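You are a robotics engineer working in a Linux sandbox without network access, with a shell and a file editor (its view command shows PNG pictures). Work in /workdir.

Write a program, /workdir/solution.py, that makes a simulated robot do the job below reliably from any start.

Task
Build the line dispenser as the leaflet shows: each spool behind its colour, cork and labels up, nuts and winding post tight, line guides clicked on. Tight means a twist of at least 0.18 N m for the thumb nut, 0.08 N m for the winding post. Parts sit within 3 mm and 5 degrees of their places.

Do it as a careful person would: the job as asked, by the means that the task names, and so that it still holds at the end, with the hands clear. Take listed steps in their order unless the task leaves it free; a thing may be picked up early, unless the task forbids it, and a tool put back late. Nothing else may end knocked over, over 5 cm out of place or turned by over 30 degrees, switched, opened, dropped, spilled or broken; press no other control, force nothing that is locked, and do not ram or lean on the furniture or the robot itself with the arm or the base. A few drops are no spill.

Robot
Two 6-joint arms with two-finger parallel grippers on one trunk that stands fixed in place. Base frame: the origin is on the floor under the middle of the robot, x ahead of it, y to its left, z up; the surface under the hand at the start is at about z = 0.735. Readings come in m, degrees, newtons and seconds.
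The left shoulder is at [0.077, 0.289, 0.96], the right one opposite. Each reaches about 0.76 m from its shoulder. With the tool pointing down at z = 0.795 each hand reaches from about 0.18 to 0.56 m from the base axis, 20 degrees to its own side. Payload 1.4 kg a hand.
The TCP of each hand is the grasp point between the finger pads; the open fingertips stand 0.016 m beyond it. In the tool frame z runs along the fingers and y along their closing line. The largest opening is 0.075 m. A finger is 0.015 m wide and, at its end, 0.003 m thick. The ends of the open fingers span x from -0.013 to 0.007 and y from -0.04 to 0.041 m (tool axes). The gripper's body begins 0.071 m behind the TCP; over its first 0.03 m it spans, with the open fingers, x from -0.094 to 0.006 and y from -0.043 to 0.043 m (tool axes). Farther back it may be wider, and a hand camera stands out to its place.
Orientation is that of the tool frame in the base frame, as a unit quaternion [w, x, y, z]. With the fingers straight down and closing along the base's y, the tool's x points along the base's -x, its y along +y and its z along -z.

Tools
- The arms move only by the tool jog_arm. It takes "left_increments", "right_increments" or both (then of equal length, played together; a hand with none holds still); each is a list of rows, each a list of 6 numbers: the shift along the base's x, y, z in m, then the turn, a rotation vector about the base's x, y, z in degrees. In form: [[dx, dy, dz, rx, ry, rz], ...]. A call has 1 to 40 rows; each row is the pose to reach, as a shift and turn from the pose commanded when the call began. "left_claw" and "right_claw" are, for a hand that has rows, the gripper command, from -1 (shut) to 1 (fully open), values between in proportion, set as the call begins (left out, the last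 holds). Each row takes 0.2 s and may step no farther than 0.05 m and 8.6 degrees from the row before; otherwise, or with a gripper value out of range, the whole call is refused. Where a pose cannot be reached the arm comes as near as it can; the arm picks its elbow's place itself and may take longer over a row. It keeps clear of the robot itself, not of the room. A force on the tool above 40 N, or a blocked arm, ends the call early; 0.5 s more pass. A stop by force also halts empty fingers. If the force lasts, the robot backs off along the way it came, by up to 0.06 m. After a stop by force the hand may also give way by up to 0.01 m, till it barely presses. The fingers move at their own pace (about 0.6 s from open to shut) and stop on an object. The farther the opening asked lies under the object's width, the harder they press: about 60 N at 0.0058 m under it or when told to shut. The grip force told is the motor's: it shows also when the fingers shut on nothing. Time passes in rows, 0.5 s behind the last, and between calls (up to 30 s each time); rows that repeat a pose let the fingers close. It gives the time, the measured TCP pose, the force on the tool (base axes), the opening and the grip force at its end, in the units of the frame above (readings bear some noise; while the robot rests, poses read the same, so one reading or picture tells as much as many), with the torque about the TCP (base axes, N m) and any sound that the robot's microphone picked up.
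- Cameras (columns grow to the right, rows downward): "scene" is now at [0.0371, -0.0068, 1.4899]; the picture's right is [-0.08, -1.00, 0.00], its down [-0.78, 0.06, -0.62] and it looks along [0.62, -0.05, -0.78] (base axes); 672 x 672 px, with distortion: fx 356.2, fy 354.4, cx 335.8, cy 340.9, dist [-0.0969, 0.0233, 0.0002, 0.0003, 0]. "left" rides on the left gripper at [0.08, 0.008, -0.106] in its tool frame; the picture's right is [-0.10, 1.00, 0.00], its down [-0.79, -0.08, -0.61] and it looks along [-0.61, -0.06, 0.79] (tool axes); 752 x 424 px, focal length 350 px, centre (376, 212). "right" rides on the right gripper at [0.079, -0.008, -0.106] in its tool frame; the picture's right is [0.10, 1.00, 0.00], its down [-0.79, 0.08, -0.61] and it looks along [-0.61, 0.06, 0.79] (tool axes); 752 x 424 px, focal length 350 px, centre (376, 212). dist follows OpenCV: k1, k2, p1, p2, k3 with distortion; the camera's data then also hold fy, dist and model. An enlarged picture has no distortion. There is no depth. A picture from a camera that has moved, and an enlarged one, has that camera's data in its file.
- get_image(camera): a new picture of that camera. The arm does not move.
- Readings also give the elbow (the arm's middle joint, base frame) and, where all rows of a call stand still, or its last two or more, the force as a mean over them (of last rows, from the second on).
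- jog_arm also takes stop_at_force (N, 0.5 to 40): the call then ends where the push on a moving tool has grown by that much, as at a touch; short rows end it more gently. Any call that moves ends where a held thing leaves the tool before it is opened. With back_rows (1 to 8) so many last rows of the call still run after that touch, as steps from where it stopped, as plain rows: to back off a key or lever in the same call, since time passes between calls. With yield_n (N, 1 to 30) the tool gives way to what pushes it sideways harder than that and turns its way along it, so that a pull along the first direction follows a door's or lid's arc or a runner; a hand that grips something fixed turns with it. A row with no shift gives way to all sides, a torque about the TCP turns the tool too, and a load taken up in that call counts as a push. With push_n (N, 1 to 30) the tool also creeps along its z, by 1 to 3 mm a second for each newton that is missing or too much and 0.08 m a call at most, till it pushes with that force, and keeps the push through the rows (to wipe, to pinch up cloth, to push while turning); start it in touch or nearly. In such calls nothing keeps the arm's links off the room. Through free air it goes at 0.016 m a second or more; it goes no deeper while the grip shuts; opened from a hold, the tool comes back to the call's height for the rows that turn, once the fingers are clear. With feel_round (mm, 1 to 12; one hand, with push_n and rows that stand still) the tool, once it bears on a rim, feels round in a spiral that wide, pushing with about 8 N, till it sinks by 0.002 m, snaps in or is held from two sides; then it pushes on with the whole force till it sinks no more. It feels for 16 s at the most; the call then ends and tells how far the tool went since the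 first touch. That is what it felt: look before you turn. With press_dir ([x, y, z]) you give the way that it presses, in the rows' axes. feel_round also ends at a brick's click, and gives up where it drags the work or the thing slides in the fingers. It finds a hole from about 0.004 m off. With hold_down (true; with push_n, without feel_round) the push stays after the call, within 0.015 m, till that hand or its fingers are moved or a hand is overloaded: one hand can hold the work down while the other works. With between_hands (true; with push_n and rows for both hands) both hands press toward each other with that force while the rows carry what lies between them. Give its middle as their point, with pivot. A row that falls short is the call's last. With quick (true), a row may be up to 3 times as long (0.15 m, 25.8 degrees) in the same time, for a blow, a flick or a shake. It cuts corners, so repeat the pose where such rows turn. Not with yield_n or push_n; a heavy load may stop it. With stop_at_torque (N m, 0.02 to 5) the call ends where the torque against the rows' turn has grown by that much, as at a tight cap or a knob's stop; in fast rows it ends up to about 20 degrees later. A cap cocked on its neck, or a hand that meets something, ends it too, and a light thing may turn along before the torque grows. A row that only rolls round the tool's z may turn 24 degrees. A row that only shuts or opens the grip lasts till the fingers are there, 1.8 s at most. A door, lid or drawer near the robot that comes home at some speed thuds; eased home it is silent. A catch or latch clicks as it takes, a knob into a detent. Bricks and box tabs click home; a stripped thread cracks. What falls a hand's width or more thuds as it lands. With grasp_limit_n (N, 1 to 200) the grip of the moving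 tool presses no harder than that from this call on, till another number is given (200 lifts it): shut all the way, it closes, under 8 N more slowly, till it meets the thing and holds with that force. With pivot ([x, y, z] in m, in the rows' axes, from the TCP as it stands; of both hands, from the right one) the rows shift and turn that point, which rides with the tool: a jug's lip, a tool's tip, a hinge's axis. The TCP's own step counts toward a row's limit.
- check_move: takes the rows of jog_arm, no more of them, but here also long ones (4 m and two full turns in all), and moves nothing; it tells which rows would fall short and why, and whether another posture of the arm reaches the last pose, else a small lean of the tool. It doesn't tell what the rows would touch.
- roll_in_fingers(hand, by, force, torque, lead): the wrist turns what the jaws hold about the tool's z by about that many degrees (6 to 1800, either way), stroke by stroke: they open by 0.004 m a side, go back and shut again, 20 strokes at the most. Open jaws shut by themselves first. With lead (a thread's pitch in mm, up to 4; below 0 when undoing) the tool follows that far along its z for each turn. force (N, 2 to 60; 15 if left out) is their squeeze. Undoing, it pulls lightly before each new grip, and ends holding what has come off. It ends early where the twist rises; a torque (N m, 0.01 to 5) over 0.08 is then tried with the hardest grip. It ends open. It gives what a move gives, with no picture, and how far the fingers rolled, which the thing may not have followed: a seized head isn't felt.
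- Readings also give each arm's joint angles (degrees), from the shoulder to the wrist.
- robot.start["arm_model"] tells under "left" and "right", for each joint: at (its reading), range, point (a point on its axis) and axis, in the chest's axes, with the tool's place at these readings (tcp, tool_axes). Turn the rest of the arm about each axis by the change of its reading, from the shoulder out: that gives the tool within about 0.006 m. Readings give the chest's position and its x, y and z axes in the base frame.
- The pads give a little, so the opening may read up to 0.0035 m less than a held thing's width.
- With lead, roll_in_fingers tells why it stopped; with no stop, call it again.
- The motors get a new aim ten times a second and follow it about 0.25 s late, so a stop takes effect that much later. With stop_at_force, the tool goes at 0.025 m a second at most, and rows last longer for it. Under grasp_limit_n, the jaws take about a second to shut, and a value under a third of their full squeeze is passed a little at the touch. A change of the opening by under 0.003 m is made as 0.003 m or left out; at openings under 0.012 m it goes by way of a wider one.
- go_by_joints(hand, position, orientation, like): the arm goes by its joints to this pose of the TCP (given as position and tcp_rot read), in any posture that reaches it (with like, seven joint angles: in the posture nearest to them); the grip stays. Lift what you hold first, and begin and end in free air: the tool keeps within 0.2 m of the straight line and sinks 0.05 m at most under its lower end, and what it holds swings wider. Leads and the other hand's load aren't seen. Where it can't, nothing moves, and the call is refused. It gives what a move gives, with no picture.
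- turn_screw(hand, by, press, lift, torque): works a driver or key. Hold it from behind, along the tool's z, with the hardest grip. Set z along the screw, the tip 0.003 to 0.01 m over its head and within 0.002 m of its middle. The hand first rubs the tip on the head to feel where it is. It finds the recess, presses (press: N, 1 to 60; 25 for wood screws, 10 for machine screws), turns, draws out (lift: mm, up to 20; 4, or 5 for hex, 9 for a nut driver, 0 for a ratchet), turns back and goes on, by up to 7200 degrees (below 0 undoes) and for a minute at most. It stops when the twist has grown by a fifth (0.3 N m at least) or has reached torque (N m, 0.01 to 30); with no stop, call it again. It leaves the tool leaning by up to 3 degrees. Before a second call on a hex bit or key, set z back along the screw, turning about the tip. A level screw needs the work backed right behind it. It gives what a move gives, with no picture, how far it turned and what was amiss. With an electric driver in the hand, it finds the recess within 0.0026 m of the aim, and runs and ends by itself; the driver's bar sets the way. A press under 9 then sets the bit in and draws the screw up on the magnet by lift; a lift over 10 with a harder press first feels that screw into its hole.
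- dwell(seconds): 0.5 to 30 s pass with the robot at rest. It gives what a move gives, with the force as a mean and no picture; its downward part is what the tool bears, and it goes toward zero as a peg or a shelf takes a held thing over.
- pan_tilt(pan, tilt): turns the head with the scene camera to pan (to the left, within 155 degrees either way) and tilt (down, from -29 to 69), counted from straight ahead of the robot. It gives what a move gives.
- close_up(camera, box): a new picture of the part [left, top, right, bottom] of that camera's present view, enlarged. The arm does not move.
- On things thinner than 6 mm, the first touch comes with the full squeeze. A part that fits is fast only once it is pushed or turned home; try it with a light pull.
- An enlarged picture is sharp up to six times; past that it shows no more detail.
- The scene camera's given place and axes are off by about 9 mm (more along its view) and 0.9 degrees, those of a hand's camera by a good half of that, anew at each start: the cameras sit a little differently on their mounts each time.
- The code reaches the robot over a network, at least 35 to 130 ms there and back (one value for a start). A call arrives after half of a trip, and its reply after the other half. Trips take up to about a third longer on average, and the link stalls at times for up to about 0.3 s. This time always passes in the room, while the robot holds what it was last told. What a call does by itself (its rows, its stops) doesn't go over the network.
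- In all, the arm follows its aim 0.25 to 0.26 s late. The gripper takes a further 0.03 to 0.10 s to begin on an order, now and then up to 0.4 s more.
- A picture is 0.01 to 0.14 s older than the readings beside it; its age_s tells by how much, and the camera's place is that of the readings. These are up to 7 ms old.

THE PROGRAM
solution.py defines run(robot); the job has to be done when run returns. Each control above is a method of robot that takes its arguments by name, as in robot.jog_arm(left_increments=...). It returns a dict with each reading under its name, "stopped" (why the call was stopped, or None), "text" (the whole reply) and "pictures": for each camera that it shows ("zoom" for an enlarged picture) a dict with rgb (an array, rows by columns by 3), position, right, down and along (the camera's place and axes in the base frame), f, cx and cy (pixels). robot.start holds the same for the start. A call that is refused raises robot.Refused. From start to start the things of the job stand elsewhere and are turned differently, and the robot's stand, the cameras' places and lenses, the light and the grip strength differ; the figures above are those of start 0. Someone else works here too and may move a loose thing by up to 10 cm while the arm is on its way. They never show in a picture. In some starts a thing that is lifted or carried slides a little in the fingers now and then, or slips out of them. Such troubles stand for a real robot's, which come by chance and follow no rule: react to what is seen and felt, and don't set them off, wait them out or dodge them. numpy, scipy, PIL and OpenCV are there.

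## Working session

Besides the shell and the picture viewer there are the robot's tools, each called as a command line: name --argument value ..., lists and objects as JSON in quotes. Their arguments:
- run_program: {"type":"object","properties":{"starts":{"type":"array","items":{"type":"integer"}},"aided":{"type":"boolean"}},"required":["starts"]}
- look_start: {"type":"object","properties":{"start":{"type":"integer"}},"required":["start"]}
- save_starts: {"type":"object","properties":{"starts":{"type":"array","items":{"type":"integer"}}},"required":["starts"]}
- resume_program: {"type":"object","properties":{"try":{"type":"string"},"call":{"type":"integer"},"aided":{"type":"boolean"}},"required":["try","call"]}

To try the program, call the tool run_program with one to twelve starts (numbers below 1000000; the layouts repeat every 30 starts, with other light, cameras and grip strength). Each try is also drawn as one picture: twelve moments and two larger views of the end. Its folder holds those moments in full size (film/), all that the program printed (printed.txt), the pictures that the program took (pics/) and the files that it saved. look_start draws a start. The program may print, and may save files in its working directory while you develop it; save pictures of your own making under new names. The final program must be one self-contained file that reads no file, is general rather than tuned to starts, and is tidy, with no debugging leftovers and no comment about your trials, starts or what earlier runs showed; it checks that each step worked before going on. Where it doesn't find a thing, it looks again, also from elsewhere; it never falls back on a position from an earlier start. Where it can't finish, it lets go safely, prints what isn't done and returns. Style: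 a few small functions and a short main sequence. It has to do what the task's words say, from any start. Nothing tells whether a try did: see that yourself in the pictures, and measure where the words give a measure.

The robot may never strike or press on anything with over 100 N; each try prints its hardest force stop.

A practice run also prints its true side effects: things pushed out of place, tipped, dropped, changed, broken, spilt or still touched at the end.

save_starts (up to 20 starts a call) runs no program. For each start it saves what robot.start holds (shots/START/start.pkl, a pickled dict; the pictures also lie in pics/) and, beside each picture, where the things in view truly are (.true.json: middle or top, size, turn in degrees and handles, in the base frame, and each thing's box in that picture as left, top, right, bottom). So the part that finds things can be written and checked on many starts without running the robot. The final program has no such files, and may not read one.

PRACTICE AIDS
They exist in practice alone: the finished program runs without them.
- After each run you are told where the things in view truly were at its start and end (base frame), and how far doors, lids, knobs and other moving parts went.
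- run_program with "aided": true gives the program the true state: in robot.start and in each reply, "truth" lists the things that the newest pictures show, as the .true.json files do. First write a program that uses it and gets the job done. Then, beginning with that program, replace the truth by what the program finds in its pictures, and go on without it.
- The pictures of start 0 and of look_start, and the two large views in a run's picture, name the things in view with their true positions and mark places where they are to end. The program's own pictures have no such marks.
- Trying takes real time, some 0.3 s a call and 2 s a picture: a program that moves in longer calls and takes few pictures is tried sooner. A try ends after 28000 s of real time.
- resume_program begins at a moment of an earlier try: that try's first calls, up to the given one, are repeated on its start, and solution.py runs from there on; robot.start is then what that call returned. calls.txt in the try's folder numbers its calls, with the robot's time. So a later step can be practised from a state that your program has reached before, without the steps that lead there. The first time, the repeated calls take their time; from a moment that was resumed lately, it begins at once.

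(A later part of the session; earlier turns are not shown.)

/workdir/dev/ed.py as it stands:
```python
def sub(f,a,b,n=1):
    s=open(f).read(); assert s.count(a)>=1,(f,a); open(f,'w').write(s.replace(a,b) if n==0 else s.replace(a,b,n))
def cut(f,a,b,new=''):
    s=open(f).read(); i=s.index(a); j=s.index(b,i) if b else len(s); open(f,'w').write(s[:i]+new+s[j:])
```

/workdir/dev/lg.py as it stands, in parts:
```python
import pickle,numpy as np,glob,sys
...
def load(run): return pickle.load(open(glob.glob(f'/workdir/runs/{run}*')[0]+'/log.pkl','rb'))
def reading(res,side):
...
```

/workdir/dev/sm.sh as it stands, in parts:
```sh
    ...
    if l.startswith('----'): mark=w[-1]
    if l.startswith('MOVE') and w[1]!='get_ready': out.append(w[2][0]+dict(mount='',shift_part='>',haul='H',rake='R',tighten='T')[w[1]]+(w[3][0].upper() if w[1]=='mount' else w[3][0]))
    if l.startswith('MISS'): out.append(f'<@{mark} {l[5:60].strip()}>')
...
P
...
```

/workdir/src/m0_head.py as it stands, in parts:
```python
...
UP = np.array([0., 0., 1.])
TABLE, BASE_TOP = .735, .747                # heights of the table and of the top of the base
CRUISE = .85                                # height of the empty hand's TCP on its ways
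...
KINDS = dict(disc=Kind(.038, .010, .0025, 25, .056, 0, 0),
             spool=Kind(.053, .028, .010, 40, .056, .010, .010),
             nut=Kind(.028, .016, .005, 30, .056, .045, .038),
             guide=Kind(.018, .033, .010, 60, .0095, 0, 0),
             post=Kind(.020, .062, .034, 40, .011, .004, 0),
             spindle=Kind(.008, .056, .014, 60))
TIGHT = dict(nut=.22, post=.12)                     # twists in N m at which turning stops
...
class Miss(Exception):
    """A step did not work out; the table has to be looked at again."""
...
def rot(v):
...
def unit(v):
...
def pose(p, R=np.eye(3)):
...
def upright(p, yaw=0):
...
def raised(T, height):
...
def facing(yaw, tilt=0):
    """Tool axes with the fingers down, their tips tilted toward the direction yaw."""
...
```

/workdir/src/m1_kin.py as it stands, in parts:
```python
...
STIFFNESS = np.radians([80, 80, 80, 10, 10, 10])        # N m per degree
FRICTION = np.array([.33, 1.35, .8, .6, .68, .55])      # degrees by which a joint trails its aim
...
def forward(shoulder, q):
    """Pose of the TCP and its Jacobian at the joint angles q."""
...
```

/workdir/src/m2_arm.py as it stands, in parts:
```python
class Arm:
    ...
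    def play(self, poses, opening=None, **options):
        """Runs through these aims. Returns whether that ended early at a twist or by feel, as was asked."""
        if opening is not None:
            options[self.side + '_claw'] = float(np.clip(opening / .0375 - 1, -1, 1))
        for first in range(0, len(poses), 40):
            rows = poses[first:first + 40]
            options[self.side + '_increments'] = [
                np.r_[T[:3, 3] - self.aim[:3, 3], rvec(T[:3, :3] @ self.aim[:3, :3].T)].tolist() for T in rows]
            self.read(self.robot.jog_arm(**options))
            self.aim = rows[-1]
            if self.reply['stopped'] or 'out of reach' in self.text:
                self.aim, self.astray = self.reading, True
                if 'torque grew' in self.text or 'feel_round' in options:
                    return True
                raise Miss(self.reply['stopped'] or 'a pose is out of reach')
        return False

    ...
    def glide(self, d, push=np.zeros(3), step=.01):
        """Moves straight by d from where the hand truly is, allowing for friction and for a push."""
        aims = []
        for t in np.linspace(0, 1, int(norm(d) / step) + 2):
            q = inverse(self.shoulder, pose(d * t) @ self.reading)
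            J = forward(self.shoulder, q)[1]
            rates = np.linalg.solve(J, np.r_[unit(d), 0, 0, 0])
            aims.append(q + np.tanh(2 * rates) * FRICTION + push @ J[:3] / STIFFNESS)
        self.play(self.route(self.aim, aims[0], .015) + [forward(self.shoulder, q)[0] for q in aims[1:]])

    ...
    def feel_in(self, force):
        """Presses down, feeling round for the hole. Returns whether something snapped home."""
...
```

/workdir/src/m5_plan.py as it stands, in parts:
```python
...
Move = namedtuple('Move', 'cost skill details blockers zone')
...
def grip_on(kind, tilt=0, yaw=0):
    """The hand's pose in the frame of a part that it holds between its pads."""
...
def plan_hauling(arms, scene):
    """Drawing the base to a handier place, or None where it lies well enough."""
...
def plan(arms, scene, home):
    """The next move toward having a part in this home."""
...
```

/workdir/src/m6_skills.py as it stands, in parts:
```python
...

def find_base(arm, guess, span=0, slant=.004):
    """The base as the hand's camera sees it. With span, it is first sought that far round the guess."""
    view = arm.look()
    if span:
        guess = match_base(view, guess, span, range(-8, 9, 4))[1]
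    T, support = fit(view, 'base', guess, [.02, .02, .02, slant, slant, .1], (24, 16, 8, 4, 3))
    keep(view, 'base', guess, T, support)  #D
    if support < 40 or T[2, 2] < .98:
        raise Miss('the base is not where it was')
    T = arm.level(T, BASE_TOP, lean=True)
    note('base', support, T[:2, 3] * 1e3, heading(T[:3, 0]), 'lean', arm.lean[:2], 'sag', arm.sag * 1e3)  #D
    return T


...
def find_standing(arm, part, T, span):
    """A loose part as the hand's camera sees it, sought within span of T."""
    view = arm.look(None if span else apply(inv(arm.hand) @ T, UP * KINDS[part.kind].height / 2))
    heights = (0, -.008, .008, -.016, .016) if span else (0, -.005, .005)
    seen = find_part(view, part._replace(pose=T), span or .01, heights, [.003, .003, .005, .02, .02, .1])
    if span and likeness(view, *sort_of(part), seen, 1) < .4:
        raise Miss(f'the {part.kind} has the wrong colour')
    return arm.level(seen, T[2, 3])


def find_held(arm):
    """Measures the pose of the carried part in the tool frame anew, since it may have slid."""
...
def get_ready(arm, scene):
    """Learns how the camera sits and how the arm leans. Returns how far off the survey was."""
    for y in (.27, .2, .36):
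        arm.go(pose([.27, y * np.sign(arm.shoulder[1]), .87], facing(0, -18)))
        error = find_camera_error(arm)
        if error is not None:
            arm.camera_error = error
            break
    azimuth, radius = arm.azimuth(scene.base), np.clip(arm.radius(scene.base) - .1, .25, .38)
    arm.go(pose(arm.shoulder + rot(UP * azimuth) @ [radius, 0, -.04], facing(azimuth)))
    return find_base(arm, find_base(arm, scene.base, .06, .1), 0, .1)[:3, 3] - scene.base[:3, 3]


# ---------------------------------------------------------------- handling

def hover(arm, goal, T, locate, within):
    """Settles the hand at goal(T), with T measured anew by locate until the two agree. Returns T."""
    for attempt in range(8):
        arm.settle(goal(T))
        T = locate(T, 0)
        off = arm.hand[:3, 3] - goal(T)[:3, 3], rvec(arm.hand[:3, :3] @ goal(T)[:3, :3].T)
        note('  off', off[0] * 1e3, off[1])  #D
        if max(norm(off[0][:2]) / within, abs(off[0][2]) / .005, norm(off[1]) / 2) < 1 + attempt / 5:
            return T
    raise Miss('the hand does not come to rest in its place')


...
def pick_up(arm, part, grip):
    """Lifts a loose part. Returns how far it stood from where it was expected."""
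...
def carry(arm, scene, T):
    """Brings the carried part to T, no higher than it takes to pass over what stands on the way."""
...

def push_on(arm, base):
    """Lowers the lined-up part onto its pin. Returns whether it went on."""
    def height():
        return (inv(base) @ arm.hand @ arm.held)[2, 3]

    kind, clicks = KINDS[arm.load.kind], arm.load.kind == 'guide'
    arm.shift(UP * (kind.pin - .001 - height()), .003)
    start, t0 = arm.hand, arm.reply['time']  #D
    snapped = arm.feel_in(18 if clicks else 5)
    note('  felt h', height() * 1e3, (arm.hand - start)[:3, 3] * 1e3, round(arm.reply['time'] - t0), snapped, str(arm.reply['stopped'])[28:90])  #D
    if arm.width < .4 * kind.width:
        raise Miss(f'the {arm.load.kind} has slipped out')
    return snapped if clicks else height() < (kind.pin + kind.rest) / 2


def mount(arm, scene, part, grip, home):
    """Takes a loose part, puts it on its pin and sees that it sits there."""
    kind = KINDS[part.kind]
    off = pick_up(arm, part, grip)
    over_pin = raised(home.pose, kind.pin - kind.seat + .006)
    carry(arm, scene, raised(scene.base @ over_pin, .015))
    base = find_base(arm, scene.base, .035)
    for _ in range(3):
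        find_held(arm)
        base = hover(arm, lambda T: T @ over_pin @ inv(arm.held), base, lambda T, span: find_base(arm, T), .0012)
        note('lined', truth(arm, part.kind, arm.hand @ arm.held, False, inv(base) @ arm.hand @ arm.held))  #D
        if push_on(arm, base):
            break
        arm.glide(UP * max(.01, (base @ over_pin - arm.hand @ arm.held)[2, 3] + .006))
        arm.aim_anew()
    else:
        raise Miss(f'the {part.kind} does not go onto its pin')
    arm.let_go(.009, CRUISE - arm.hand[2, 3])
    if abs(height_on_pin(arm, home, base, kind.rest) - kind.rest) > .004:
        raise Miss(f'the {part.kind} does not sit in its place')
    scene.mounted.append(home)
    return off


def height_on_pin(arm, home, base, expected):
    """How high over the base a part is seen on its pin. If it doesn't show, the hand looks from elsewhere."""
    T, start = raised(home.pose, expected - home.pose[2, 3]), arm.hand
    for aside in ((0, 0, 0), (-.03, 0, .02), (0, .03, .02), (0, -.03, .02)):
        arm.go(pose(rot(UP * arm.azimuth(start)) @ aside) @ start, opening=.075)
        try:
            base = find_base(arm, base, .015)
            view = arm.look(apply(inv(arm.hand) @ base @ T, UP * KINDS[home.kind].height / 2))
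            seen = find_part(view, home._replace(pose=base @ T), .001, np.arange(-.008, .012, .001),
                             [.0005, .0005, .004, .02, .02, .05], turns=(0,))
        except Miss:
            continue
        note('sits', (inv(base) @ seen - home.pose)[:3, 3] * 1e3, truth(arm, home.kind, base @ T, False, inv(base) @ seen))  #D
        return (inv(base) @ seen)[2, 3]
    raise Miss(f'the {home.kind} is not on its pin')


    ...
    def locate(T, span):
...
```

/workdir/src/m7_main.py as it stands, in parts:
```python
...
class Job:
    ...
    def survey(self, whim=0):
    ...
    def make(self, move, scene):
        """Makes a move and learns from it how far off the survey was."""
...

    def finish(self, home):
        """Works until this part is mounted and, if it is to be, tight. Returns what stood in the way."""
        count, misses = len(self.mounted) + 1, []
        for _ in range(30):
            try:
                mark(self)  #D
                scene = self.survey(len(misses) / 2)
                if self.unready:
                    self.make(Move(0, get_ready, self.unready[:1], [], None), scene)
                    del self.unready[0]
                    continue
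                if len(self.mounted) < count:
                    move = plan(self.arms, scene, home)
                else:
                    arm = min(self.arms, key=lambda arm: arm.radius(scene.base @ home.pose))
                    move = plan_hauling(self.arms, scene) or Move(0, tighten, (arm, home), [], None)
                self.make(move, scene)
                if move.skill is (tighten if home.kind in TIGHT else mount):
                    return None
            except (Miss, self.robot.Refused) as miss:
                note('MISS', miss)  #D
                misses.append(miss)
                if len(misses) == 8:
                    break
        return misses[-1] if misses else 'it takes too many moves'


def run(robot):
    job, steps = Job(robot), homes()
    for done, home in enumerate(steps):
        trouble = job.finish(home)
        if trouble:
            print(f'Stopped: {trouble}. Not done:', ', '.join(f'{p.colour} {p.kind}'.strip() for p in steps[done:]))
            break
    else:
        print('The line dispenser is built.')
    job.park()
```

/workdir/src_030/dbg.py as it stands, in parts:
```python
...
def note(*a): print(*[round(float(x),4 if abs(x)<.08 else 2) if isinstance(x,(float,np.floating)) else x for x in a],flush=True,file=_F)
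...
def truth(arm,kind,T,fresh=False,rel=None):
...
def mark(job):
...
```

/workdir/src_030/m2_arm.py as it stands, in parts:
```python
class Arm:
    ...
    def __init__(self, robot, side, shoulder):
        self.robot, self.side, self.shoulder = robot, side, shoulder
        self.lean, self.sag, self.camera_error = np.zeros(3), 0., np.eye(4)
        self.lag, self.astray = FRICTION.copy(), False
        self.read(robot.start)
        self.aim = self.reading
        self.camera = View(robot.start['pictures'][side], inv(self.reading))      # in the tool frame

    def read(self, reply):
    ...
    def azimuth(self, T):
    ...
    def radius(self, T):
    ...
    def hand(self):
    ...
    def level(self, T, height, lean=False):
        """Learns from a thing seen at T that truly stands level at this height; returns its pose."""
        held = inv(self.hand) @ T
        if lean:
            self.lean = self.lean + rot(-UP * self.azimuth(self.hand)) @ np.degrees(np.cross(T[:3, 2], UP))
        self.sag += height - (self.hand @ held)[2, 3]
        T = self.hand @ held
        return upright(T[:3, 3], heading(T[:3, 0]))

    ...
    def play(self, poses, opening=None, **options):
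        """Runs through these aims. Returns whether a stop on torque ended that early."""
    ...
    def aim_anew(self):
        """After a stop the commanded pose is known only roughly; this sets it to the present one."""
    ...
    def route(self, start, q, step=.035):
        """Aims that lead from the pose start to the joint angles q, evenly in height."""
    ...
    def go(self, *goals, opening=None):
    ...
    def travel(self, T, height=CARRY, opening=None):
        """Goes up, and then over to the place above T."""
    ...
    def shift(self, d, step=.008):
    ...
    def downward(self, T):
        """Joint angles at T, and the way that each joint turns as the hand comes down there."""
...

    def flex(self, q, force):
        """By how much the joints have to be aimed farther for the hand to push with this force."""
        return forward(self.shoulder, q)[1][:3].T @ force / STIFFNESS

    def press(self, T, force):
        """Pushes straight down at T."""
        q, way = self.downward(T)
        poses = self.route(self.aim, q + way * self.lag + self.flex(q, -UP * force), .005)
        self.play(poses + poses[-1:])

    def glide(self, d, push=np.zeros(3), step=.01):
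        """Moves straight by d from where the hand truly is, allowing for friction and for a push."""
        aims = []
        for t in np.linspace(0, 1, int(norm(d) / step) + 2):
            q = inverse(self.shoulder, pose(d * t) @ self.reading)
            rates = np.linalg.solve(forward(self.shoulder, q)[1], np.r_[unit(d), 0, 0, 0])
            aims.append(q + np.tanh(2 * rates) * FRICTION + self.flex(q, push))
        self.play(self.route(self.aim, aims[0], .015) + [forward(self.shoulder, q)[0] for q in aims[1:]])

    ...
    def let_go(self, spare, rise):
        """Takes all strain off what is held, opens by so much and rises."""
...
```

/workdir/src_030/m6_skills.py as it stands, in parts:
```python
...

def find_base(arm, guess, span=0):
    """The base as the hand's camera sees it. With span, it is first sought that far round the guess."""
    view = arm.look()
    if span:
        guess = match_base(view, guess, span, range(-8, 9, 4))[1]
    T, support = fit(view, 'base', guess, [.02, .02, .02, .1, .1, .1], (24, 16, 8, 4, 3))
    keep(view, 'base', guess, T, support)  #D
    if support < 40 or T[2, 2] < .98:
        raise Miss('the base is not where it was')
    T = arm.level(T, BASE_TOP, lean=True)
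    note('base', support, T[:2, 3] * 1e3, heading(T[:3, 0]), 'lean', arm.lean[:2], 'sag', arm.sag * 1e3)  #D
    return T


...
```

View /workdir/pics/a.png

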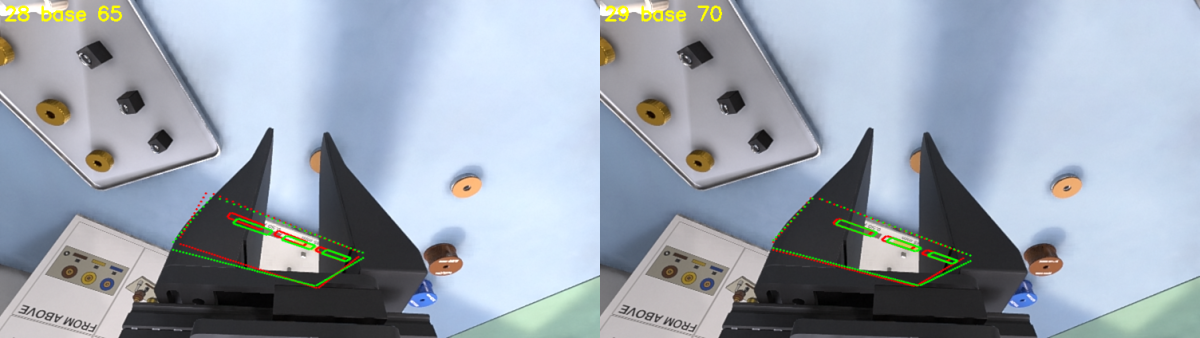

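```bash
cd /workdir; cp -r src src_032; cd src; python - <<'E'
exec(open('/workdir/dev/ed.py').read())
f='m2_arm.py'
sub(f,"""            if self.reply['stopped'] or 'out of reach' in self.text:
                self.aim, self.astray = self.reading, True
""","""            if self.reply['stopped'] or 'out of reach' in self.text or 'feel_round' in options:
                self.aim, self.astray = self.reading, True
                if 'left the tool' in self.text:
                    self.load = None
                    raise Miss('it has slipped out of the fingers')
""")
sub(f,"self.lean, self.sag, self.camera_error = np.zeros(3), 0., np.eye(4)","self.lean, self.lean_doubt, self.sag, self.camera_error = np.zeros(3), .1, 0., np.eye(4)")
cut(f,"        held = inv(self.hand) @ T\n        if lean:","        T = self.hand @ held","""        held, before = inv(self.hand) @ T, (self.lean, self.sag)
        if lean:
            self.lean = self.lean + rot(-UP * self.azimuth(self.hand)) @ np.degrees(np.cross(T[:3, 2], UP))
        self.sag += height - (self.hand @ held)[2, 3]
        if abs(self.sag) > .02 or norm(self.lean) > 8:
            self.lean, self.sag = before
            raise Miss('the picture does not agree with the readings')
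""")
sub(f,"    def glide(self, d,",'''    def flex(self, q, force):
        """By how much the joints have to be aimed farther for the hand to push with this force."""
        return force @ forward(self.shoulder, q)[1][:3] / STIFFNESS

    def press(self, T, force):
        """Pushes straight down at T."""
        q, way = self.downward(T)
        poses = self.route(self.aim, q + way * self.lag + self.flex(q, -UP * force), .005)
        self.play(poses + poses[-1:])

    def glide(self, d,''')
sub(f,"""            J = forward(self.shoulder, q)[1]
            rates = np.linalg.solve(J, np.r_[unit(d), 0, 0, 0])
            aims.append(q + np.tanh(2 * rates) * FRICTION + push @ J[:3] / STIFFNESS)
""","""            rates = np.linalg.solve(forward(self.shoulder, q)[1], np.r_[unit(d), 0, 0, 0])
            aims.append(q + np.tanh(2 * rates) * FRICTION + self.flex(q, push))
""")
f='m6_skills.py'
sub(f,"def find_base(arm, guess, span=0, slant=.004):","def find_base(arm, guess, span=0):")
sub(f,"[.02, .02, .02, slant, slant, .1]","[.02, .02, .02, arm.lean_doubt, arm.lean_doubt, .1]")
sub(f,"    T = arm.level(T, BASE_TOP, lean=True)\n","    T = arm.level(T, BASE_TOP, lean=True)\n    arm.lean_doubt = max(.004, arm.lean_doubt * min(1, 40 / support))\n")
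cut(f,"    azimuth, radius = arm.azimuth(scene.base), np.clip","\n\n# ---------------------------------------------------------------- handling","""    azimuth, radius = arm.azimuth(scene.base), np.clip(arm.radius(scene.base) - .1, .25, .4)
    tilt = np.clip(np.degrees(np.arctan2(arm.radius(scene.base) - radius + .08, .28)) - 30, 0, 35)
    arm.go(pose(arm.shoulder + rot(UP * azimuth) @ [radius, 0, -.04], facing(azimuth, tilt)), opening=.075)
    with suppress(Miss):
        return find_base(arm, find_base(arm, scene.base, .06))[:3, 3] - scene.base[:3, 3]
    return np.zeros(3)
""")
sub(f,"heights = (0, -.008, .008, -.016, .016) if span else (0, -.005, .005)","heights = (0, -.008, .008) if span else (0, -.005, .005)")
sub(f,"""        T = locate(T, 0)
        off = arm.hand""","""        try:
            T = locate(T, 0)
        except Miss:
            T = locate(T, .03)
        off = arm.hand""")
cut(f,"def push_on(arm, base):","def height_on_pin",'''def push_on(arm, base):
    """Lowers the lined-up part onto its pin, feeling for the hole if need be. Returns whether it went on."""
    def height():
        return (inv(base) @ arm.hand @ arm.held)[2, 3]

    def press(force, farther=0):
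        arm.press(raised(start, arm.hand[2, 3] - start[2, 3] - farther), force)
        note('  press', force, 'h', height() * 1e3, 'xy', (arm.hand - start)[:2, 3] * 1e3)  #D

    start, kind = arm.hand, KINDS[arm.load.kind]
    t0 = arm.reply['time']  #D
    if arm.load.kind == 'guide':
        arm.shift(UP * (kind.pin - .001 - height()), .003)
        snapped = arm.feel_in(18)
        note('  felt h', height() * 1e3, (arm.hand - start)[:3, 3] * 1e3, round(arm.reply['time'] - t0), snapped, str(arm.reply['stopped'])[28:90])  #D
        return snapped
    arm.shift(UP * (kind.pin - .003 - height()), .003)
    press(3)
    if height() > kind.pin - .004:
        arm.feel_in(4)
        note('  felt h', height() * 1e3, (arm.hand - start)[:3, 3] * 1e3, round(arm.reply['time'] - t0), str(arm.reply['stopped'])[28:90])  #D
        if height() > kind.pin - .004:
            return False
        start = arm.hand
    for _ in range(3):
        if height() > kind.rest + .002:
            press(1, height() - kind.rest)
    return True


def mount(arm, scene, part, grip, home):
    """Takes a loose part, puts it on its pin and sees that it sits there."""
    kind = KINDS[part.kind]
    off = pick_up(arm, part, grip)
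    over_pin = raised(home.pose, kind.pin - kind.seat + .006)
    carry(arm, scene, raised(scene.base @ over_pin, .015))
    base = find_base(arm, scene.base, .035)
    for _ in range(3):
        find_held(arm)
        base = hover(arm, lambda T: T @ over_pin @ inv(arm.held), base, lambda T, span: find_base(arm, T, span), .001)
        note('lined', truth(arm, part.kind, arm.hand @ arm.held, False, inv(base) @ arm.hand @ arm.held))  #D
        if push_on(arm, base):
            break
        arm.glide(UP * max(.01, (base @ over_pin - arm.hand @ arm.held)[2, 3] + .006))
        arm.aim_anew()
    else:
        raise Miss(f'the {part.kind} does not go onto its pin')
    arm.let_go(.009, CRUISE - arm.hand[2, 3])
    confirm(arm, scene, home, base)
    return off


def confirm(arm, scene, home, base):
    """Counts a part as mounted if it is seen in its place."""
    rest = KINDS[home.kind].rest
    if abs(height_on_pin(arm, home, base, rest) - rest) > .004:
        raise Miss(f'the {home.kind} does not sit in its place')
    scene.mounted.append(home)


def inspect(arm, scene, home):
    """After a mounting that went wrong: looks whether the part is on its pin all the same."""
    T = scene.base @ home.pose
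    arm.travel(upright(T[:3, 3], arm.azimuth(T)) @ grip_on(home.kind), CRUISE + .02)
    base = find_base(arm, scene.base, .035)
    with suppress(Miss):
        confirm(arm, scene, home, base)
    return base[:3, 3] - scene.base[:3, 3]


''')
f='m7_main.py'
cut(f,"    def finish(self, home):","\n\ndef run(robot):",'''    def next_move(self, scene, home, unsure):
        if self.unready:
            return Move(0, get_ready, [self.unready.pop(0)], [], None)
        arm = min(self.arms, key=lambda arm: arm.radius(scene.base @ home.pose))
        if unsure:
            return Move(0, inspect, (arm, home), [], None)
        if home.kind in TIGHT and self.is_on(home):
            return plan_hauling(self.arms, scene) or Move(0, tighten, (arm, home), [], None)
        return plan(self.arms, scene, home)

    def is_on(self, home):
        return any(part[:2] == home[:2] for part in self.mounted)

    def finish(self, home):
        """Works until this part is mounted and, if it is to be, tight. Returns what stood in the way."""
        misses, unsure = [], False
        for _ in range(40):
            try:
                mark(self)  #D
                scene = self.survey(len(misses) / 2)
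                move = self.next_move(scene, home, unsure)
                unsure = move.skill is mount
                self.make(move, scene)
                unsure = False
                if move.skill is tighten or home.kind not in TIGHT and self.is_on(home):
                    return None
            except (Miss, self.robot.Refused) as miss:
                note('MISS', miss)  #D
                misses.append(miss)
                if len(misses) == 10:
                    break
        return misses[-1] if misses else 'it takes too many moves'
''')
sub('../dev/sm.sh',"tighten='T')","tighten='T',inspect='?')")
E
grep -h "left the tool" ../runs/032_*/notes.txt | head -3; python mk.py dev
```

```text
  !! 55 stopped in row 7 (right hand): the held thing left the tool; the commanded pose is now the measured one
MISS stopped in row 7 (right hand): the held thing left the tool; the commanded pose is now the measured one
  !! 235 stopped in row 9 (right hand): the held thing left the tool; the commanded pose is now the measured one
1467 lines
```

run_program --starts '[2,3,9,18,20,29]' --aided true

```text
start 2: the program ran to its end; ended at 2679 s after 1585 calls; force stops 0; side effects: none; picture: runs/033_start2/film.png
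truly, at the start (base frame, m): dispenser base middle [0.465, 0.144, 0.769], turned -178.0 degrees; brake disc middle [0.554, 0.426, 0.74], turned -81.0 degrees; suture spool middle [0.576, 0.32, 0.749], turned -113.0 degrees; brake disc middle [0.686, 0.123, 0.74], turned 43.0 degrees; suture spool middle [0.656, 0.376, 0.749], turned -85.0 degrees; brake disc middle [0.409, 0.259, 0.74], turned 73.0 degrees; suture spool middle [0.473, 0.36, 0.749], turned -48.0 degrees; thumb nut middle [0.61, -0.069, 0.747], turned -25.0 degrees; line guide middle [0.529, -0.032, 0.755], turned -107.0 degrees; thumb nut middle [0.581, -0.133, 0.747], turned -25.0 degrees; line guide middle [0.507, -0.079, 0.755], turned -127.0 degrees; thumb nut middle [0.552, -0.197, 0.747], turned -25.0 degrees; line guide middle [0.485, -0.127, 0.755], turned -110.0 degrees; winding post middle [0.469, -0.175, 0.77], turned -25.0 degrees
truly, at the end (base frame, m): dispenser base middle [0.336, 0.1, 0.769], turned 94.0 degrees; suture spool middle [0.314, 0.006, 0.771], turned -163.0 degrees; suture spool middle [0.309, 0.086, 0.771], turned -171.0 degrees; suture spool middle [0.303, 0.166, 0.771], turned -64.0 degrees; thumb nut middle [0.303, 0.165, 0.793], turned -7.0 degrees; line guide middle [0.355, 0.169, 0.763], turned 95.0 degrees; thumb nut middle [0.309, 0.086, 0.793], turned 39.0 degrees; line guide middle [0.361, 0.089, 0.763], turned -86.0 degrees; thumb nut middle [0.315, 0.006, 0.793], turned -7.0 degrees; line guide middle [0.367, 0.01, 0.763], turned -85.0 degrees; winding post middle [0.363, 0.222, 0.778], turned 38.0 degrees; tissue box middle [0.257, -0.835, 0.886], turned 176.0 degrees
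The line dispenser is built.

start 3: the program ran to its end; ended at 1816 s after 1015 calls; force stops 0; side effects: none; picture: runs/033_start3/film.png
truly, at the start (base frame, m): dispenser base middle [0.46, 0.026, 0.769], turned -114.0 degrees; brake disc middle [0.252, 0.252, 0.74], turned 2.0 degrees; suture spool middle [0.538, 0.291, 0.749], turned -95.0 degrees; brake disc middle [0.66, 0.205, 0.74], turned -21.0 degrees; suture spool middle [0.619, 0.28, 0.749], turned -95.0 degrees; brake disc middle [0.618, 0.067, 0.74], turned 47.0 degrees; suture spool middle [0.447, 0.253, 0.749], turned -56.0 degrees; thumb nut middle [0.492, -0.294, 0.747], turned 11.0 degrees; line guide middle [0.404, -0.311, 0.755], turned -71.0 degrees; thumb nut middle [0.506, -0.363, 0.747], turned 11.0 degrees; line guide middle [0.414, -0.362, 0.755], turned -91.0 degrees; thumb nut middle [0.519, -0.432, 0.747], turned 11.0 degrees; line guide middle [0.424, -0.413, 0.755], turned -74.0 degrees; winding post middle [0.438, -0.462, 0.77], turned 11.0 degrees; fittings tray middle [0.457, -0.377, 0.74], turned -79.0 degrees
truly, at the end (base frame, m): dispenser base middle [0.344, 0.001, 0.769], turned -73.0 degrees; suture spool middle [0.345, 0.097, 0.771], turned -108.0 degrees; suture spool middle [0.367, 0.021, 0.771], turned -135.0 degrees; suture spool middle [0.39, -0.057, 0.771], turned -135.0 degrees; thumb nut middle [0.345, 0.097, 0.793], turned 138.0 degrees; line guide middle [0.295, 0.082, 0.763], turned -73.0 degrees; thumb nut middle [0.367, 0.02, 0.793], turned 9.0 degrees; line guide middle [0.318, 0.005, 0.763], turned -73.0 degrees; thumb nut middle [0.39, -0.056, 0.793], turned 111.0 degrees; line guide middle [0.341, -0.071, 0.763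], turned 107.0 degrees; winding post middle [0.344, -0.125, 0.778], turned 67.0 degrees; fittings tray middle [0.458, -0.377, 0.74], turned -79.0 degrees
The line dispenser is built.

start 9: the program ran to its end; ended at 1633 s after 921 calls; force stops 0; side effects: none; picture: runs/033_start9/film.png
truly, at the start (base frame, m): dispenser base middle [0.497, 0.045, 0.769], turned -88.0 degrees; brake disc middle [0.627, -0.074, 0.74], turned -98.0 degrees; suture spool middle [0.54, 0.329, 0.749], turned -106.0 degrees; brake disc middle [0.547, 0.414, 0.74], turned 177.0 degrees; suture spool middle [0.583, 0.241, 0.749], turned -64.0 degrees; brake disc middle [0.665, 0.056, 0.74], turned -173.0 degrees; suture spool middle [0.41, 0.252, 0.749], turned -52.0 degrees; thumb nut middle [0.496, -0.213, 0.747], turned 3.0 degrees; line guide middle [0.406, -0.217, 0.755], turned -79.0 degrees; thumb nut middle [0.499, -0.283, 0.747], turned 3.0 degrees; line guide middle [0.408, -0.269, 0.755], turned -99.0 degrees; thumb nut middle [0.502, -0.353, 0.747], turned 3.0 degrees; line guide middle [0.411, -0.321, 0.755], turned -82.0 degrees; winding post middle [0.418, -0.372, 0.77], turned 3.0 degrees; fittings tray middle [0.449, -0.29, 0.74], turned -87.0 degrees
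truly, at the end (base frame, m): dispenser base middle [0.36, -0.008, 0.769], turned -72.0 degrees; brake disc middle [0.382, 0.012, 0.752], turned -55.0 degrees; suture spool middle [0.358, 0.088, 0.771], turned -166.0 degrees; suture spool middle [0.382, 0.012, 0.771], turned -109.0 degrees; suture spool middle [0.407, -0.064, 0.771], turned 176.0 degrees; thumb nut middle [0.358, 0.088, 0.793], turned 115.0 degrees; line guide middle [0.309, 0.072, 0.763], turned -72.0 degrees; thumb nut middle [0.383, 0.012, 0.793], turned 24.0 degrees; line guide middle [0.333, -0.004, 0.763], turned -72.0 degrees; thumb nut middle [0.407, -0.064, 0.793], turned 23.0 degrees; line guide middle [0.357, -0.08, 0.763], turned -71.0 degrees; winding post middle [0.362, -0.134, 0.778], turned 44.0 degrees; fittings tray middle [0.449, -0.29, 0.74], turned -87.0 degrees
The line dispenser is built.

start 18: the program ran to its end; ended at 1917 s after 1075 calls; force stops 0; side effects: none; picture: runs/033_start18/film.png
truly, at the start (base frame, m): dispenser base middle [0.489, -0.177, 0.769], turned 173.0 degrees; brake disc middle [0.383, -0.016, 0.74], turned 81.0 degrees; suture spool middle [0.572, 0.052, 0.749], turned -89.0 degrees; brake disc middle [0.488, 0.291, 0.74], turned 144.0 degrees; suture spool middle [0.68, 0.183, 0.749], turned -120.0 degrees; brake disc middle [0.718, -0.016, 0.74], turned 105.0 degrees; suture spool middle [0.563, 0.148, 0.749], turned -88.0 degrees; thumb nut middle [0.542, -0.392, 0.747], turned -2.0 degrees; line guide middle [0.452, -0.389, 0.755], turned -84.0 degrees; thumb nut middle [0.54, -0.461, 0.747], turned -2.0 degrees; line guide middle [0.451, -0.441, 0.755], turned -104.0 degrees; thumb nut middle [0.538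, -0.531, 0.747], turned -2.0 degrees; line guide middle [0.449, -0.493, 0.755], turned -87.0 degrees; winding post middle [0.453, -0.544, 0.77], turned -2.0 degrees; fittings tray middle [0.49, -0.465, 0.74], turned -92.0 degrees
truly, at the end (base frame, m): dispenser base middle [0.384, -0.168, 0.769], turned 144.0 degrees; suture spool middle [0.442, -0.245, 0.771], turned -130.0 degrees; brake disc middle [0.377, -0.198, 0.752], turned 82.0 degrees; suture spool middle [0.377, -0.198, 0.771], turned -148.0 degrees; suture spool middle [0.312, -0.151, 0.771], turned -135.0 degrees; thumb nut middle [0.442, -0.245, 0.793], turned -64.0 degrees; line guide middle [0.472, -0.202, 0.763], turned -36.0 degrees; thumb nut middle [0.377, -0.198, 0.793], turned -73.0 degrees; line guide middle [0.407, -0.156, 0.763], turned -36.0 degrees; thumb nut middle [0.312, -0.152, 0.793], turned 38.0 degrees; line guide middle [0.342, -0.109, 0.763], turned -36.0 degrees; winding post middle [0.307, -0.069, 0.778], turned 78.0 degrees; fittings tray middle [0.49, -0.465, 0.74], turned -92.0 degrees
The line dispenser is built.

start 20: the program ran to its end; ended at 628 s after 377 calls; force stops 0; side effects: none; picture: runs/033_start20/film.png
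truly, at the start (base frame, m): dispenser base middle [0.653, 0.091, 0.769], turned -82.0 degrees; brake disc middle [0.795, 0.249, 0.74], turned 159.0 degrees; suture spool middle [0.596, 0.355, 0.749], turned -103.0 degrees; brake disc middle [0.464, 0.013, 0.74], turned 59.0 degrees; suture spool middle [0.692, 0.329, 0.749], turned -92.0 degrees; brake disc middle [0.383, 0.196, 0.74], turned -100.0 degrees; suture spool middle [0.502, 0.3, 0.749], turned -50.0 degrees; thumb nut middle [0.625, -0.218, 0.747], turned -35.0 degrees; line guide middle [0.551, -0.166, 0.755], turned -117.0 degrees; thumb nut middle [0.585, -0.275, 0.747], turned -35.0 degrees; line guide middle [0.521, -0.209, 0.755], turned -137.0 degrees; thumb nut middle [0.545, -0.333, 0.747], turned -35.0 degrees; line guide middle [0.492, -0.252, 0.755], turned -120.0 degrees; winding post middle [0.466, -0.296, 0.77], turned -35.0 degrees; fittings tray middle [0.541, -0.251, 0.74], turned -125.0 degrees
truly, at the end (base frame, m): dispenser base middle [0.332, -0.026, 0.769], turned -89.0 degrees; brake disc middle [0.36, -0.014, 0.752], turned 142.0 degrees; suture spool middle [0.46, 0.398, 0.749], turned -99.0 degrees; brake disc middle [0.251, -0.143, 0.74], turned 61.0 degrees; suture spool middle [0.463, 0.219, 0.749], turned -83.0 degrees; brake disc middle [0.359, 0.067, 0.752], turned -123.0 degrees; suture spool middle [0.502, 0.3, 0.749], turned -50.0 degrees; thumb nut middle [0.625, -0.218, 0.747], turned -35.0 degrees; line guide middle [0.551, -0.166, 0.755], turned -117.0 degrees; thumb nut middle [0.585, -0.275, 0.747], turned -35.0 degrees; line guide middle [0.521, -0.209, 0.755], turned -137.0 degrees; thumb nut middle [0.545, -0.333, 0.747], turned -35.0 degrees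; line guide middle [0.492, -0.252, 0.755], turned -120.0 degrees; winding post middle [0.466, -0.296, 0.77], turned -35.0 degrees
Stopped: there is no way to get at it. Not done: brown disc, blue spool, yellow spool, brown spool, blue nut, yellow nut, brown nut, blue guide, yellow guide, brown guide, post

start 29: the program ran to its end; ended at 1762 s after 1092 calls; force stops 0; side effects: none; picture: runs/033_start29/film.png
truly, at the start (base frame, m): dispenser base middle [0.601, -0.072, 0.769], turned -92.0 degrees; brake disc middle [0.473, -0.075, 0.74], turned 176.0 degrees; suture spool middle [0.463, 0.149, 0.749], turned -101.0 degrees; brake disc middle [0.413, 0.063, 0.74], turned 45.0 degrees; suture spool middle [0.608, 0.244, 0.749], turned -78.0 degrees; brake disc middle [0.486, 0.053, 0.74], turned -158.0 degrees; suture spool middle [0.518, 0.296, 0.749], turned -46.0 degrees; thumb nut middle [0.461, -0.206, 0.747], turned -1.0 degrees; line guide middle [0.371, -0.204, 0.755], turned -83.0 degrees; thumb nut middle [0.46, -0.276, 0.747], turned -1.0 degrees; line guide middle [0.37, -0.256, 0.755], turned -103.0 degrees; thumb nut middle [0.459, -0.346, 0.747], turned -1.0 degrees; line guide middle [0.37, -0.308, 0.755], turned -86.0 degrees; winding post middle [0.374, -0.359, 0.77], turned -1.0 degrees; fittings tray middle [0.41, -0.28, 0.74], turned -91.0 degrees
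truly, at the end (base frame, m): dispenser base middle [0.371, 0.25, 0.769], turned -54.0 degrees; suture spool middle [0.339, 0.341, 0.771], turned -78.0 degrees; suture spool middle [0.387, 0.276, 0.771], turned 126.0 degrees; suture spool middle [0.433, 0.212, 0.771], turned -23.0 degrees; thumb nut middle [0.34, 0.341, 0.793], turned 64.0 degrees; line guide middle [0.354, -0.208, 0.755], turned -79.0 degrees; thumb nut middle [0.434, 0.212, 0.793], turned 21.0 degrees; line guide middle [0.357, -0.26, 0.755], turned -98.0 degrees; thumb nut middle [0.387, 0.277, 0.793], turned 66.0 degrees; line guide middle [0.36, -0.312, 0.755], turned -82.0 degrees; winding post middle [0.368, -0.363, 0.77], turned 4.0 degrees; fittings tray middle [0.399, -0.281, 0.74], turned -87.0 degrees
Stopped: it is not to be seen. Not done: brown nut, blue guide, yellow guide, brown guide, post
```

```bash
cd /workdir; cp -r src src_033; sh dev/sm.sh 033 | cut -c1-1500
```

```text
== 033_start18: END t=1917.4 call=1075 pics=263 | The line dispenser is built.
rHs rD l>d rD rRd r>d lD <@187 the disc is not where it was> r?d lD l>s rS l>s rS lS rN rTn rN rTn rN {704 right hand out of reach, approached as far as the arm can: ro} <@678 a pose is out of reach> r?n rTn rG {844 stopped in row 1 (right hand): it sank and bears again, or is} rG {882 stopped in row 1 (right hand): it sank and bears again, or is} rG {910 stopped in row 1 (right hand): it sank and bears again, or is} rP rTp <@948 the post is not tight> rTp <@1015 the post is not tight> rTp
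== 033_start2: END t=2678.6 call=1585 pics=425 | The line dispenser is built.
l>d lHs lHs lHs lD lD l>d lD lS l>s lS lS rN lTn r>n rN lTn r>n lN <@676 the nut is not where it was> l?n r>n lN lTn rG {893 stopped in row 1 (right hand): it sank and bears again, or is} rG <@901 the guide is not where it was> l?g rG {984 stopped in row 1 (right hand): it sank and bears again, or is} r>g lG <@1017 the guide is not where it was> l?g lG <@1079 something is in the way beside the guide> l?g lG <@1110 the guide is not where it was> l?g lG <@1168 the guide is not where it was> l?g lG <@1230 the guide is not where it was> l?g lG <@1291 the guide is not where it was> l?g lG {1368 stopped in row 1 (left hand): it sank and bears again, or is} r>p lP lTp <@1430 the post is not tight> lTp <@1497 the post is not tight> lTp <@1527 the post is not tight> lTp
== 033_start20: END t=591.1 call=377 pics=124 | Stopped: there is no way to get at it. Not done: brown disc, blue spool, yellow spool, brown spool, blue nut, 
l>d l>d lHs l>d lHs lHs lD l>s l>s lD {262 left hand out of reach, approached as far as the arm can: row} <@255 a pose is out of reach> r?d lRd l>d lD <@356 there is no way to get at it> <@359 there is no way to get at it> <@361 there is no way to get at it> <@363 there is no way to get at it> <@365 there is no way to get at it> <@367 there is no way to get at it> <@369 there is no way to get at it> <@371 there is no way to get at it> <@373 there is no way to get at it> <@375 there is no way to get at it>
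== 033_start29: END t=1737.9 call=1092 pics=280 | Stopped: it is not to be seen. Not done: brown nut, blue guide, yellow guide, brown guide, post
l>d r>d l>s l>d l>d {129 stopped in row 6 (left hand): the held thing left the tool; t} <@118 it has slipped out of the fingers> l>d <@134 the disc is not where it was> l>d l>d rHs {210 stopped in row 1 (right hand): the arm was blocked; the comma} <@190 stopped in row 1 (right hand): the arm was blocked; the> rHs {237 stopped in row 1 (right hand): the arm was blocked; the comma} <@215 stopped in row 1 (right hand): the arm was blocked; the> l>s l>s rHs {309 stopped in row 1 (right hand): the arm was blocked; the comma} <@290 stopped in row 1 (right hand): the arm was blocked; the> lHs lHs lHs lHs lD lD lD lS l>s lS lS r>n lN lTn r>n lN lTn r>n lN {1016 stopped in row 7 (left hand): the held thing left the tool;} <@999 it has slipped out of the fingers> l?n lN <@1038 the nut does not sit in its place> l?n <@1075 it is not to be seen> <@1078 it is not to be seen> <@1080 it is not to be seen> <@1082 it is not to be seen> <@1084 it is not to be seen> <@1086 it is not to be seen> <@1088 it is not to be seen> <@1090 it is not to be seen>
== 033_start3: END t=1815.5 call=1015 pics=257 | The line dispenser is built.
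lHs lHs lD l>d lD l>d lD lS l>s lS lS {325 stopped in row 1 (left hand): it sank and bears again, or is} rN lTn rN lTn rN <@618 the hand does not come to rest in its place> r?n rN rTn rG {848 stopped in row 1 (right hand): it sank and bears again, or is} rG {889 stopped in row 1 (right hand): it sank and bears again, or is} rG {917 stopped in row 1 (right hand): it sank and bears again, or is} rP rTp
== 033_start9: END t=1633.1 call=921 pics=219 | The line dispenser is built.
lHs rHs lD r>d lD l>d lD lS lS lS rN lTn rN lTn rN rTn rG {761 stopped in row 1 (right hand): it sank and bears again, or is} rG {791 stopped in row 1 (right hand): it sank and bears again, or is} rG {821 stopped in row 1 (right hand): it sank and bears again, or is} rP rTp
```

```bash
cd /workdir; sed -n '/mark 948/,$p' runs/033_start18/notes.txt | grep -vE '^base' | cut -c1-150 | head -50; echo; sed -n '/mark 1430/,$p' runs/033_start2/notes.txt | grep -vE '^base|stroke' | cut -c1-170 | head -40
```

```text
---- mark 948
SCENE -0.75 [ 375. -174.] 144.0 0 of 0 offset [-29.38 -21.26  -0.  ] t=1700.2 call=951 pics=246
MOVE tighten right post  [120.4 -36. ] 0
stroke 0 1 w 0.0119 rolled 181.83 stops 0 [-0.13  1.77 -5.63]
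stroke 1 0 w 0.0115 rolled 182.01 stops 0 [-0.32  1.68 -3.34]
stroke 2 0 w 0.0115 rolled 182.05 stops 0 [-0.22  1.68 -3.54]
stroke 3 0 w 0.0115 rolled 181.94 stops 0 [-0.82  2.48 -3.74]
stroke 4 0 w 0.0115 rolled 181.31 stops 0 [ 0.25  0.68 -2.29]
stroke 5 0 w 0.0115 rolled 97.28 stops 1 [-0.58  0.3  -0.27]
stroke 6 0 w 0.0115 rolled 8.57 stops 2 [ 1.24  1.15 -1.19]
post score 0.52 like 0.45 117 [-0.28  0.12  0.14] moved [ 0.34 -0.69  2.6 ] [-0.5  -0.14  0.03]
sits [-0.68  0.37  2.6 ] T-est [ 0.76  0.79 -2.6 ] tilt 0 yaw -63.0
MISS the post is not tight
---- mark 1015
SCENE -0.75 [ 375. -174.] 144.0 0 of 0 offset [-29.38 -21.26  -0.  ] t=1827.0 call=1018 pics=253
MOVE tighten right post  [120.4 -36. ] 0
stroke 0 1 w 0.0115 rolled 8.48 stops 1 [0.3  2.23 0.24]
stroke 1 0 w 0.0115 rolled 10.95 stops 2 [ 1.1   0.94 -0.7 ]
post score 0.47 like 0.41 115 [-0.28  0.12  0.14] moved [ 0.3  -0.72  2.78] [-0.45 -0.12 -0.01]
sits [-0.66  0.42  2.78] T-est [ 0.74  0.75 -2.78] tilt 0 yaw -65.0
MISS the post is not tight
---- mark 1046
SCENE -0.75 [ 375. -174.] 144.0 0 of 0 offset [-29.38 -21.26  -0.  ] t=1873.3 call=1049 pics=259
MOVE tighten right post  [120.4 -36. ] 0
stroke 0 1 w 0.0115 rolled 10.54 stops 1 [0.64 1.52 0.81]
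stroke 1 0 w 0.0115 rolled 15.05 stops 2 [ 0.64  1.31 -1.27]
post score 0.51 like 0.44 109 [-0.28  0.12  0.14] moved [ 0.86 -0.26  0.62] [-0.68  0.11  0.02]
sits [-0.85 -0.27  0.62] T-est [ 0.94  1.44 -0.62] tilt 0 yaw -66.0
END t=1917.4 call=1075 pics=263

---- mark 1430
SCENE -0.45 [333.  99.] 96.0 0 of 0 offset [-6.87  1.41  0.  ] t=2434.6 call=1433 pics=402
MOVE tighten left post  [120.4 -36. ] 0
post score 0.57 like 0.56 122 [0.03 0.14 0.16] moved [-0.66 -0.14  2.8 ] [0.05 0.05 0.01]
sits [-0.06  0.67  2.8 ] T-est [-0.52 -0.12 -2.8 ] tilt 0 yaw -55.0
MISS the post is not tight
---- mark 1497
SCENE -0.45 [333.  99.] 96.0 0 of 0 offset [-6.87  1.41  0.  ] t=2557.5 call=1500 pics=409
MOVE tighten left post  [120.4 -36. ] 0
post score 0.58 like 0.58 107 [0.   0.14 0.17] moved [-0.56 -0.27  3.01] [-0.28 -0.35 -0.01]
sits [-0.2   0.59  3.01] T-est [-0.38 -0.04 -3.01] tilt 0 yaw -61.0
MISS the post is not tight
---- mark 1527
SCENE -0.45 [333.  99.] 96.0 0 of 0 offset [-6.87  1.41  0.  ] t=2598.8 call=1530 pics=415
MOVE tighten left post  [120.4 -36. ] 0
post score 0.55 like 0.54 107 [-0.    0.14  0.16] moved [-0.55 -0.24  2.87] [-0.3  -0.33 -0.03]
sits [-0.17  0.58  2.87] T-est [-0.41 -0.02 -2.87] tilt 0 yaw -56.0
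MISS the post is not tight
---- mark 1557
SCENE -0.45 [333.  99.] 96.0 0 of 0 offset [-6.87  1.41  0.  ] t=2640.4 call=1560 pics=421
MOVE tighten left post  [120.4 -36. ] 0
post score 0.58 like 0.58 119 [-0.    0.14  0.16] moved [-0.33 -0.44  2.08] [-0.21 -0.31 -0.02]
sits [-0.4   0.38  2.08] T-est [-0.19  0.18 -2.08] tilt 0 yaw -56.0
END t=2678.6 call=1585 pics=425
```

```bash
cd /workdir; python dev/kv.py 033_start2 1490-1497 1520-1527 kind=post w=600; cp pics/a.png pics/b.png;  python dev/kv.py 033_start2 1017-1360 kind=guide w=300 cols=6; sed -n '/mark 1017/,/mark 1170/p' runs/033_start2/notes.txt | grep -vE '^base|stroke|SCENE' | cut -c1-170 | head -50
```

```text
---- mark 1017
MOVE mount left guide  [ 346.87 -119.5 ] -145 tilt 10 guide brown [ 68.  -24.1] 180
guide score 0.76 like 0.66 88 [-1.53  0.04  0.03] moved [-0.73  2.4  -4.58] [0.14 0.63 4.56]
guide score 0.76 like 0.69 92 [-1.53  0.07  0.04] moved [-1.59  0.69  3.42] [-0.62  0.83 -1.16]
  off [ 5.99 -1.46 -9.89] [ 0.13 -0.01  1.85]
guide score 0.78 like 0.7 92 [-1.51  0.05  0.05] moved [-0.07  0.18 -0.15] [-0.69  0.98 -0.01]
  off [ 1.46  0.27 -4.34] [0.32 0.32 0.14]
  creep [ 1.46  0.27 33.66]
  creep [ 2.26 -0.64 -0.84]
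  creep [ 2.26 -0.64 -0.84]
  creep [ 2.26 -0.64 -0.84]
shut 0.0172 [-2.07  1.48  1.22]
guide score 0.44 like 0.4 57 [-1.44  0.16  0.13] moved [ 0.23 -0.35  0.93] [ 0.04 -0.02  0.02]
held [ 3.14 -0.36 25.02] w 0.0172 T [0.351, 0.163, 0.809] tilt 2
  off [-0.59  1.6  -7.2 ] [0.05 0.33 0.47]
  off [-0.13  0.64 -5.1 ] [-0.12  0.46  0.26]
lined T-est [0.01 2.   1.1 ] tilt 0 yaw 0.0
  felt h -0.65 [  1.42  -0.5  -11.1 ] 19 False 
guide score 0.21 like 0.13 60 [-1.57  0.15  0.16] moved [ 0.03 -0.35  4.79] [ 0.05  0.01 -0.01]
down [ 341.44 -119.33  736.55] T [0.341, -0.121, 0.752] tilt 1
MISS the guide is not where it was
---- mark 1062
MOVE inspect left guide brown [ 68.  -24.1] 0
guide score 0.17 like -0.53 62 [-0.13  0.17  0.2 ] moved [ 0.12 -0.49 -6.68] [-0.1  -0.4   0.36]
guide score 0.18 like -0.56 73 [-0.09  0.17  0.2 ] moved [-0.61 -1.17 -7.09] [-1.47  0.25 -0.43]
guide score 0.2 like -0.57 68 [-0.06  0.16  0.18] moved [-1.06 -1.09  0.1 ] [-0.11  0.14  0.17]
guide score 0.18 like -0.53 55 [-0.11  0.17  0.19] moved [ 0.25 -0.83 -7.61] [ 0.27 -0.31 -0.17]
---- mark 1079
MOVE mount left guide  [ 343.63 -121.37] -145 tilt 10 guide brown [ 68.  -24.1] 180
guide score 0.75 like 0.65 90 [-1.54  0.04  0.05] moved [-1.26 -1.05 -5.06] [0.06 0.95 4.09]
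guide score 0.84 like 0.76 92 [-1.51  0.06  0.04] moved [-1.86  1.92  4.36] [-0.62  0.87 -1.09]
  off [-0.9  -2.28  1.42] [ 0.07 -0.16  0.66]
  creep [-0.9  -2.28 39.42]
  creep [ 0.21 -1.58  7.02]
  creep [ 0.11 -1.68  6.92]
MISS something is in the way beside the guide
---- mark 1093
MOVE inspect left guide brown [ 68.  -24.1] 0
guide score 0.18 like -0.54 66 [-0.11  0.17  0.2 ] moved [ 0.01  0.08 -7.57] [ 0.26  0.03 -0.01]
guide score 0.21 like -0.49 59 [-0.13  0.17  0.19] moved [-0.77 -0.97 -7.24] [ 0.71 -0.15  0.3 ]
guide score 0.19 like -0.55 64 [-0.08  0.16  0.19] moved [-0.48 -0.85 -2.3 ] [ 0.05 -0.64  0.12]
guide score 0.18 like -0.52 54 [-0.13  0.17  0.19] moved [-0.82 -1.17 -6.31] [-0.64  0.27 -0.06]
---- mark 1110
MOVE mount left guide  [ 344.5  -120.87] -145 tilt 10 guide brown [ 68.  -24.1] 180
guide score 0.76 like 0.68 89 [-1.5   0.06  0.04] moved [-2.99 -0.55 -2.78] [-0.6   1.19  3.21]
guide score 0.83 like 0.76 92 [-1.51  0.06  0.05] moved [-1.25  1.07  2.01] [-0.93  0.72 -0.21]
  off [ 0.97 -2.26  5.51] [-0.58 -0.44  0.13]
guide score 0.76 like 0.69 92 [-1.51  0.06  0.05] moved [ 0.16  0.01 -0.08] [-0.68  0.87 -0.01]
  off [-1.1   0.34  1.58] [ 0.2   0.07 -0.06]
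  creep [-1.1   0.34 39.58]Traceback (most recent call last):
  File "/workdir/dev/kv.py", line 32, in <module>
    sheet(ims,int(o.get('cols',2)),int(o.get('w',640))); print(len(ims))
    ~~~~~^^^^^^^^^^^^^^^^^^^^^^^^^^^^^^^^^^^^^^^^^^^^^^
  File "/workdir/dev/kv.py", line 19, in sheet
    h=max(i.shape[0] for i in ims); ims=[np.vstack([i,np.zeros((h-i.shape[0],w,3),np.uint8)]) for i in ims]
ValueError: max() iterable argument is empty
Traceback (most recent call last):
  File "/workdir/dev/kv.py", line 32, in <module>
    sheet(ims,int(o.get('cols',2)),int(o.get('w',640))); print(len(ims))
    ~~~~~^^^^^^^^^^^^^^^^^^^^^^^^^^^^^^^^^^^^^^^^^^^^^^
  File "/workdir/dev/kv.py", line 19, in sheet
    h=max(i.shape[0] for i in ims); ims=[np.vstack([i,np.zeros((h-i.shape[0],w,3),np.uint8)]) for i in ims]
ValueError: max() iterable argument is empty
```

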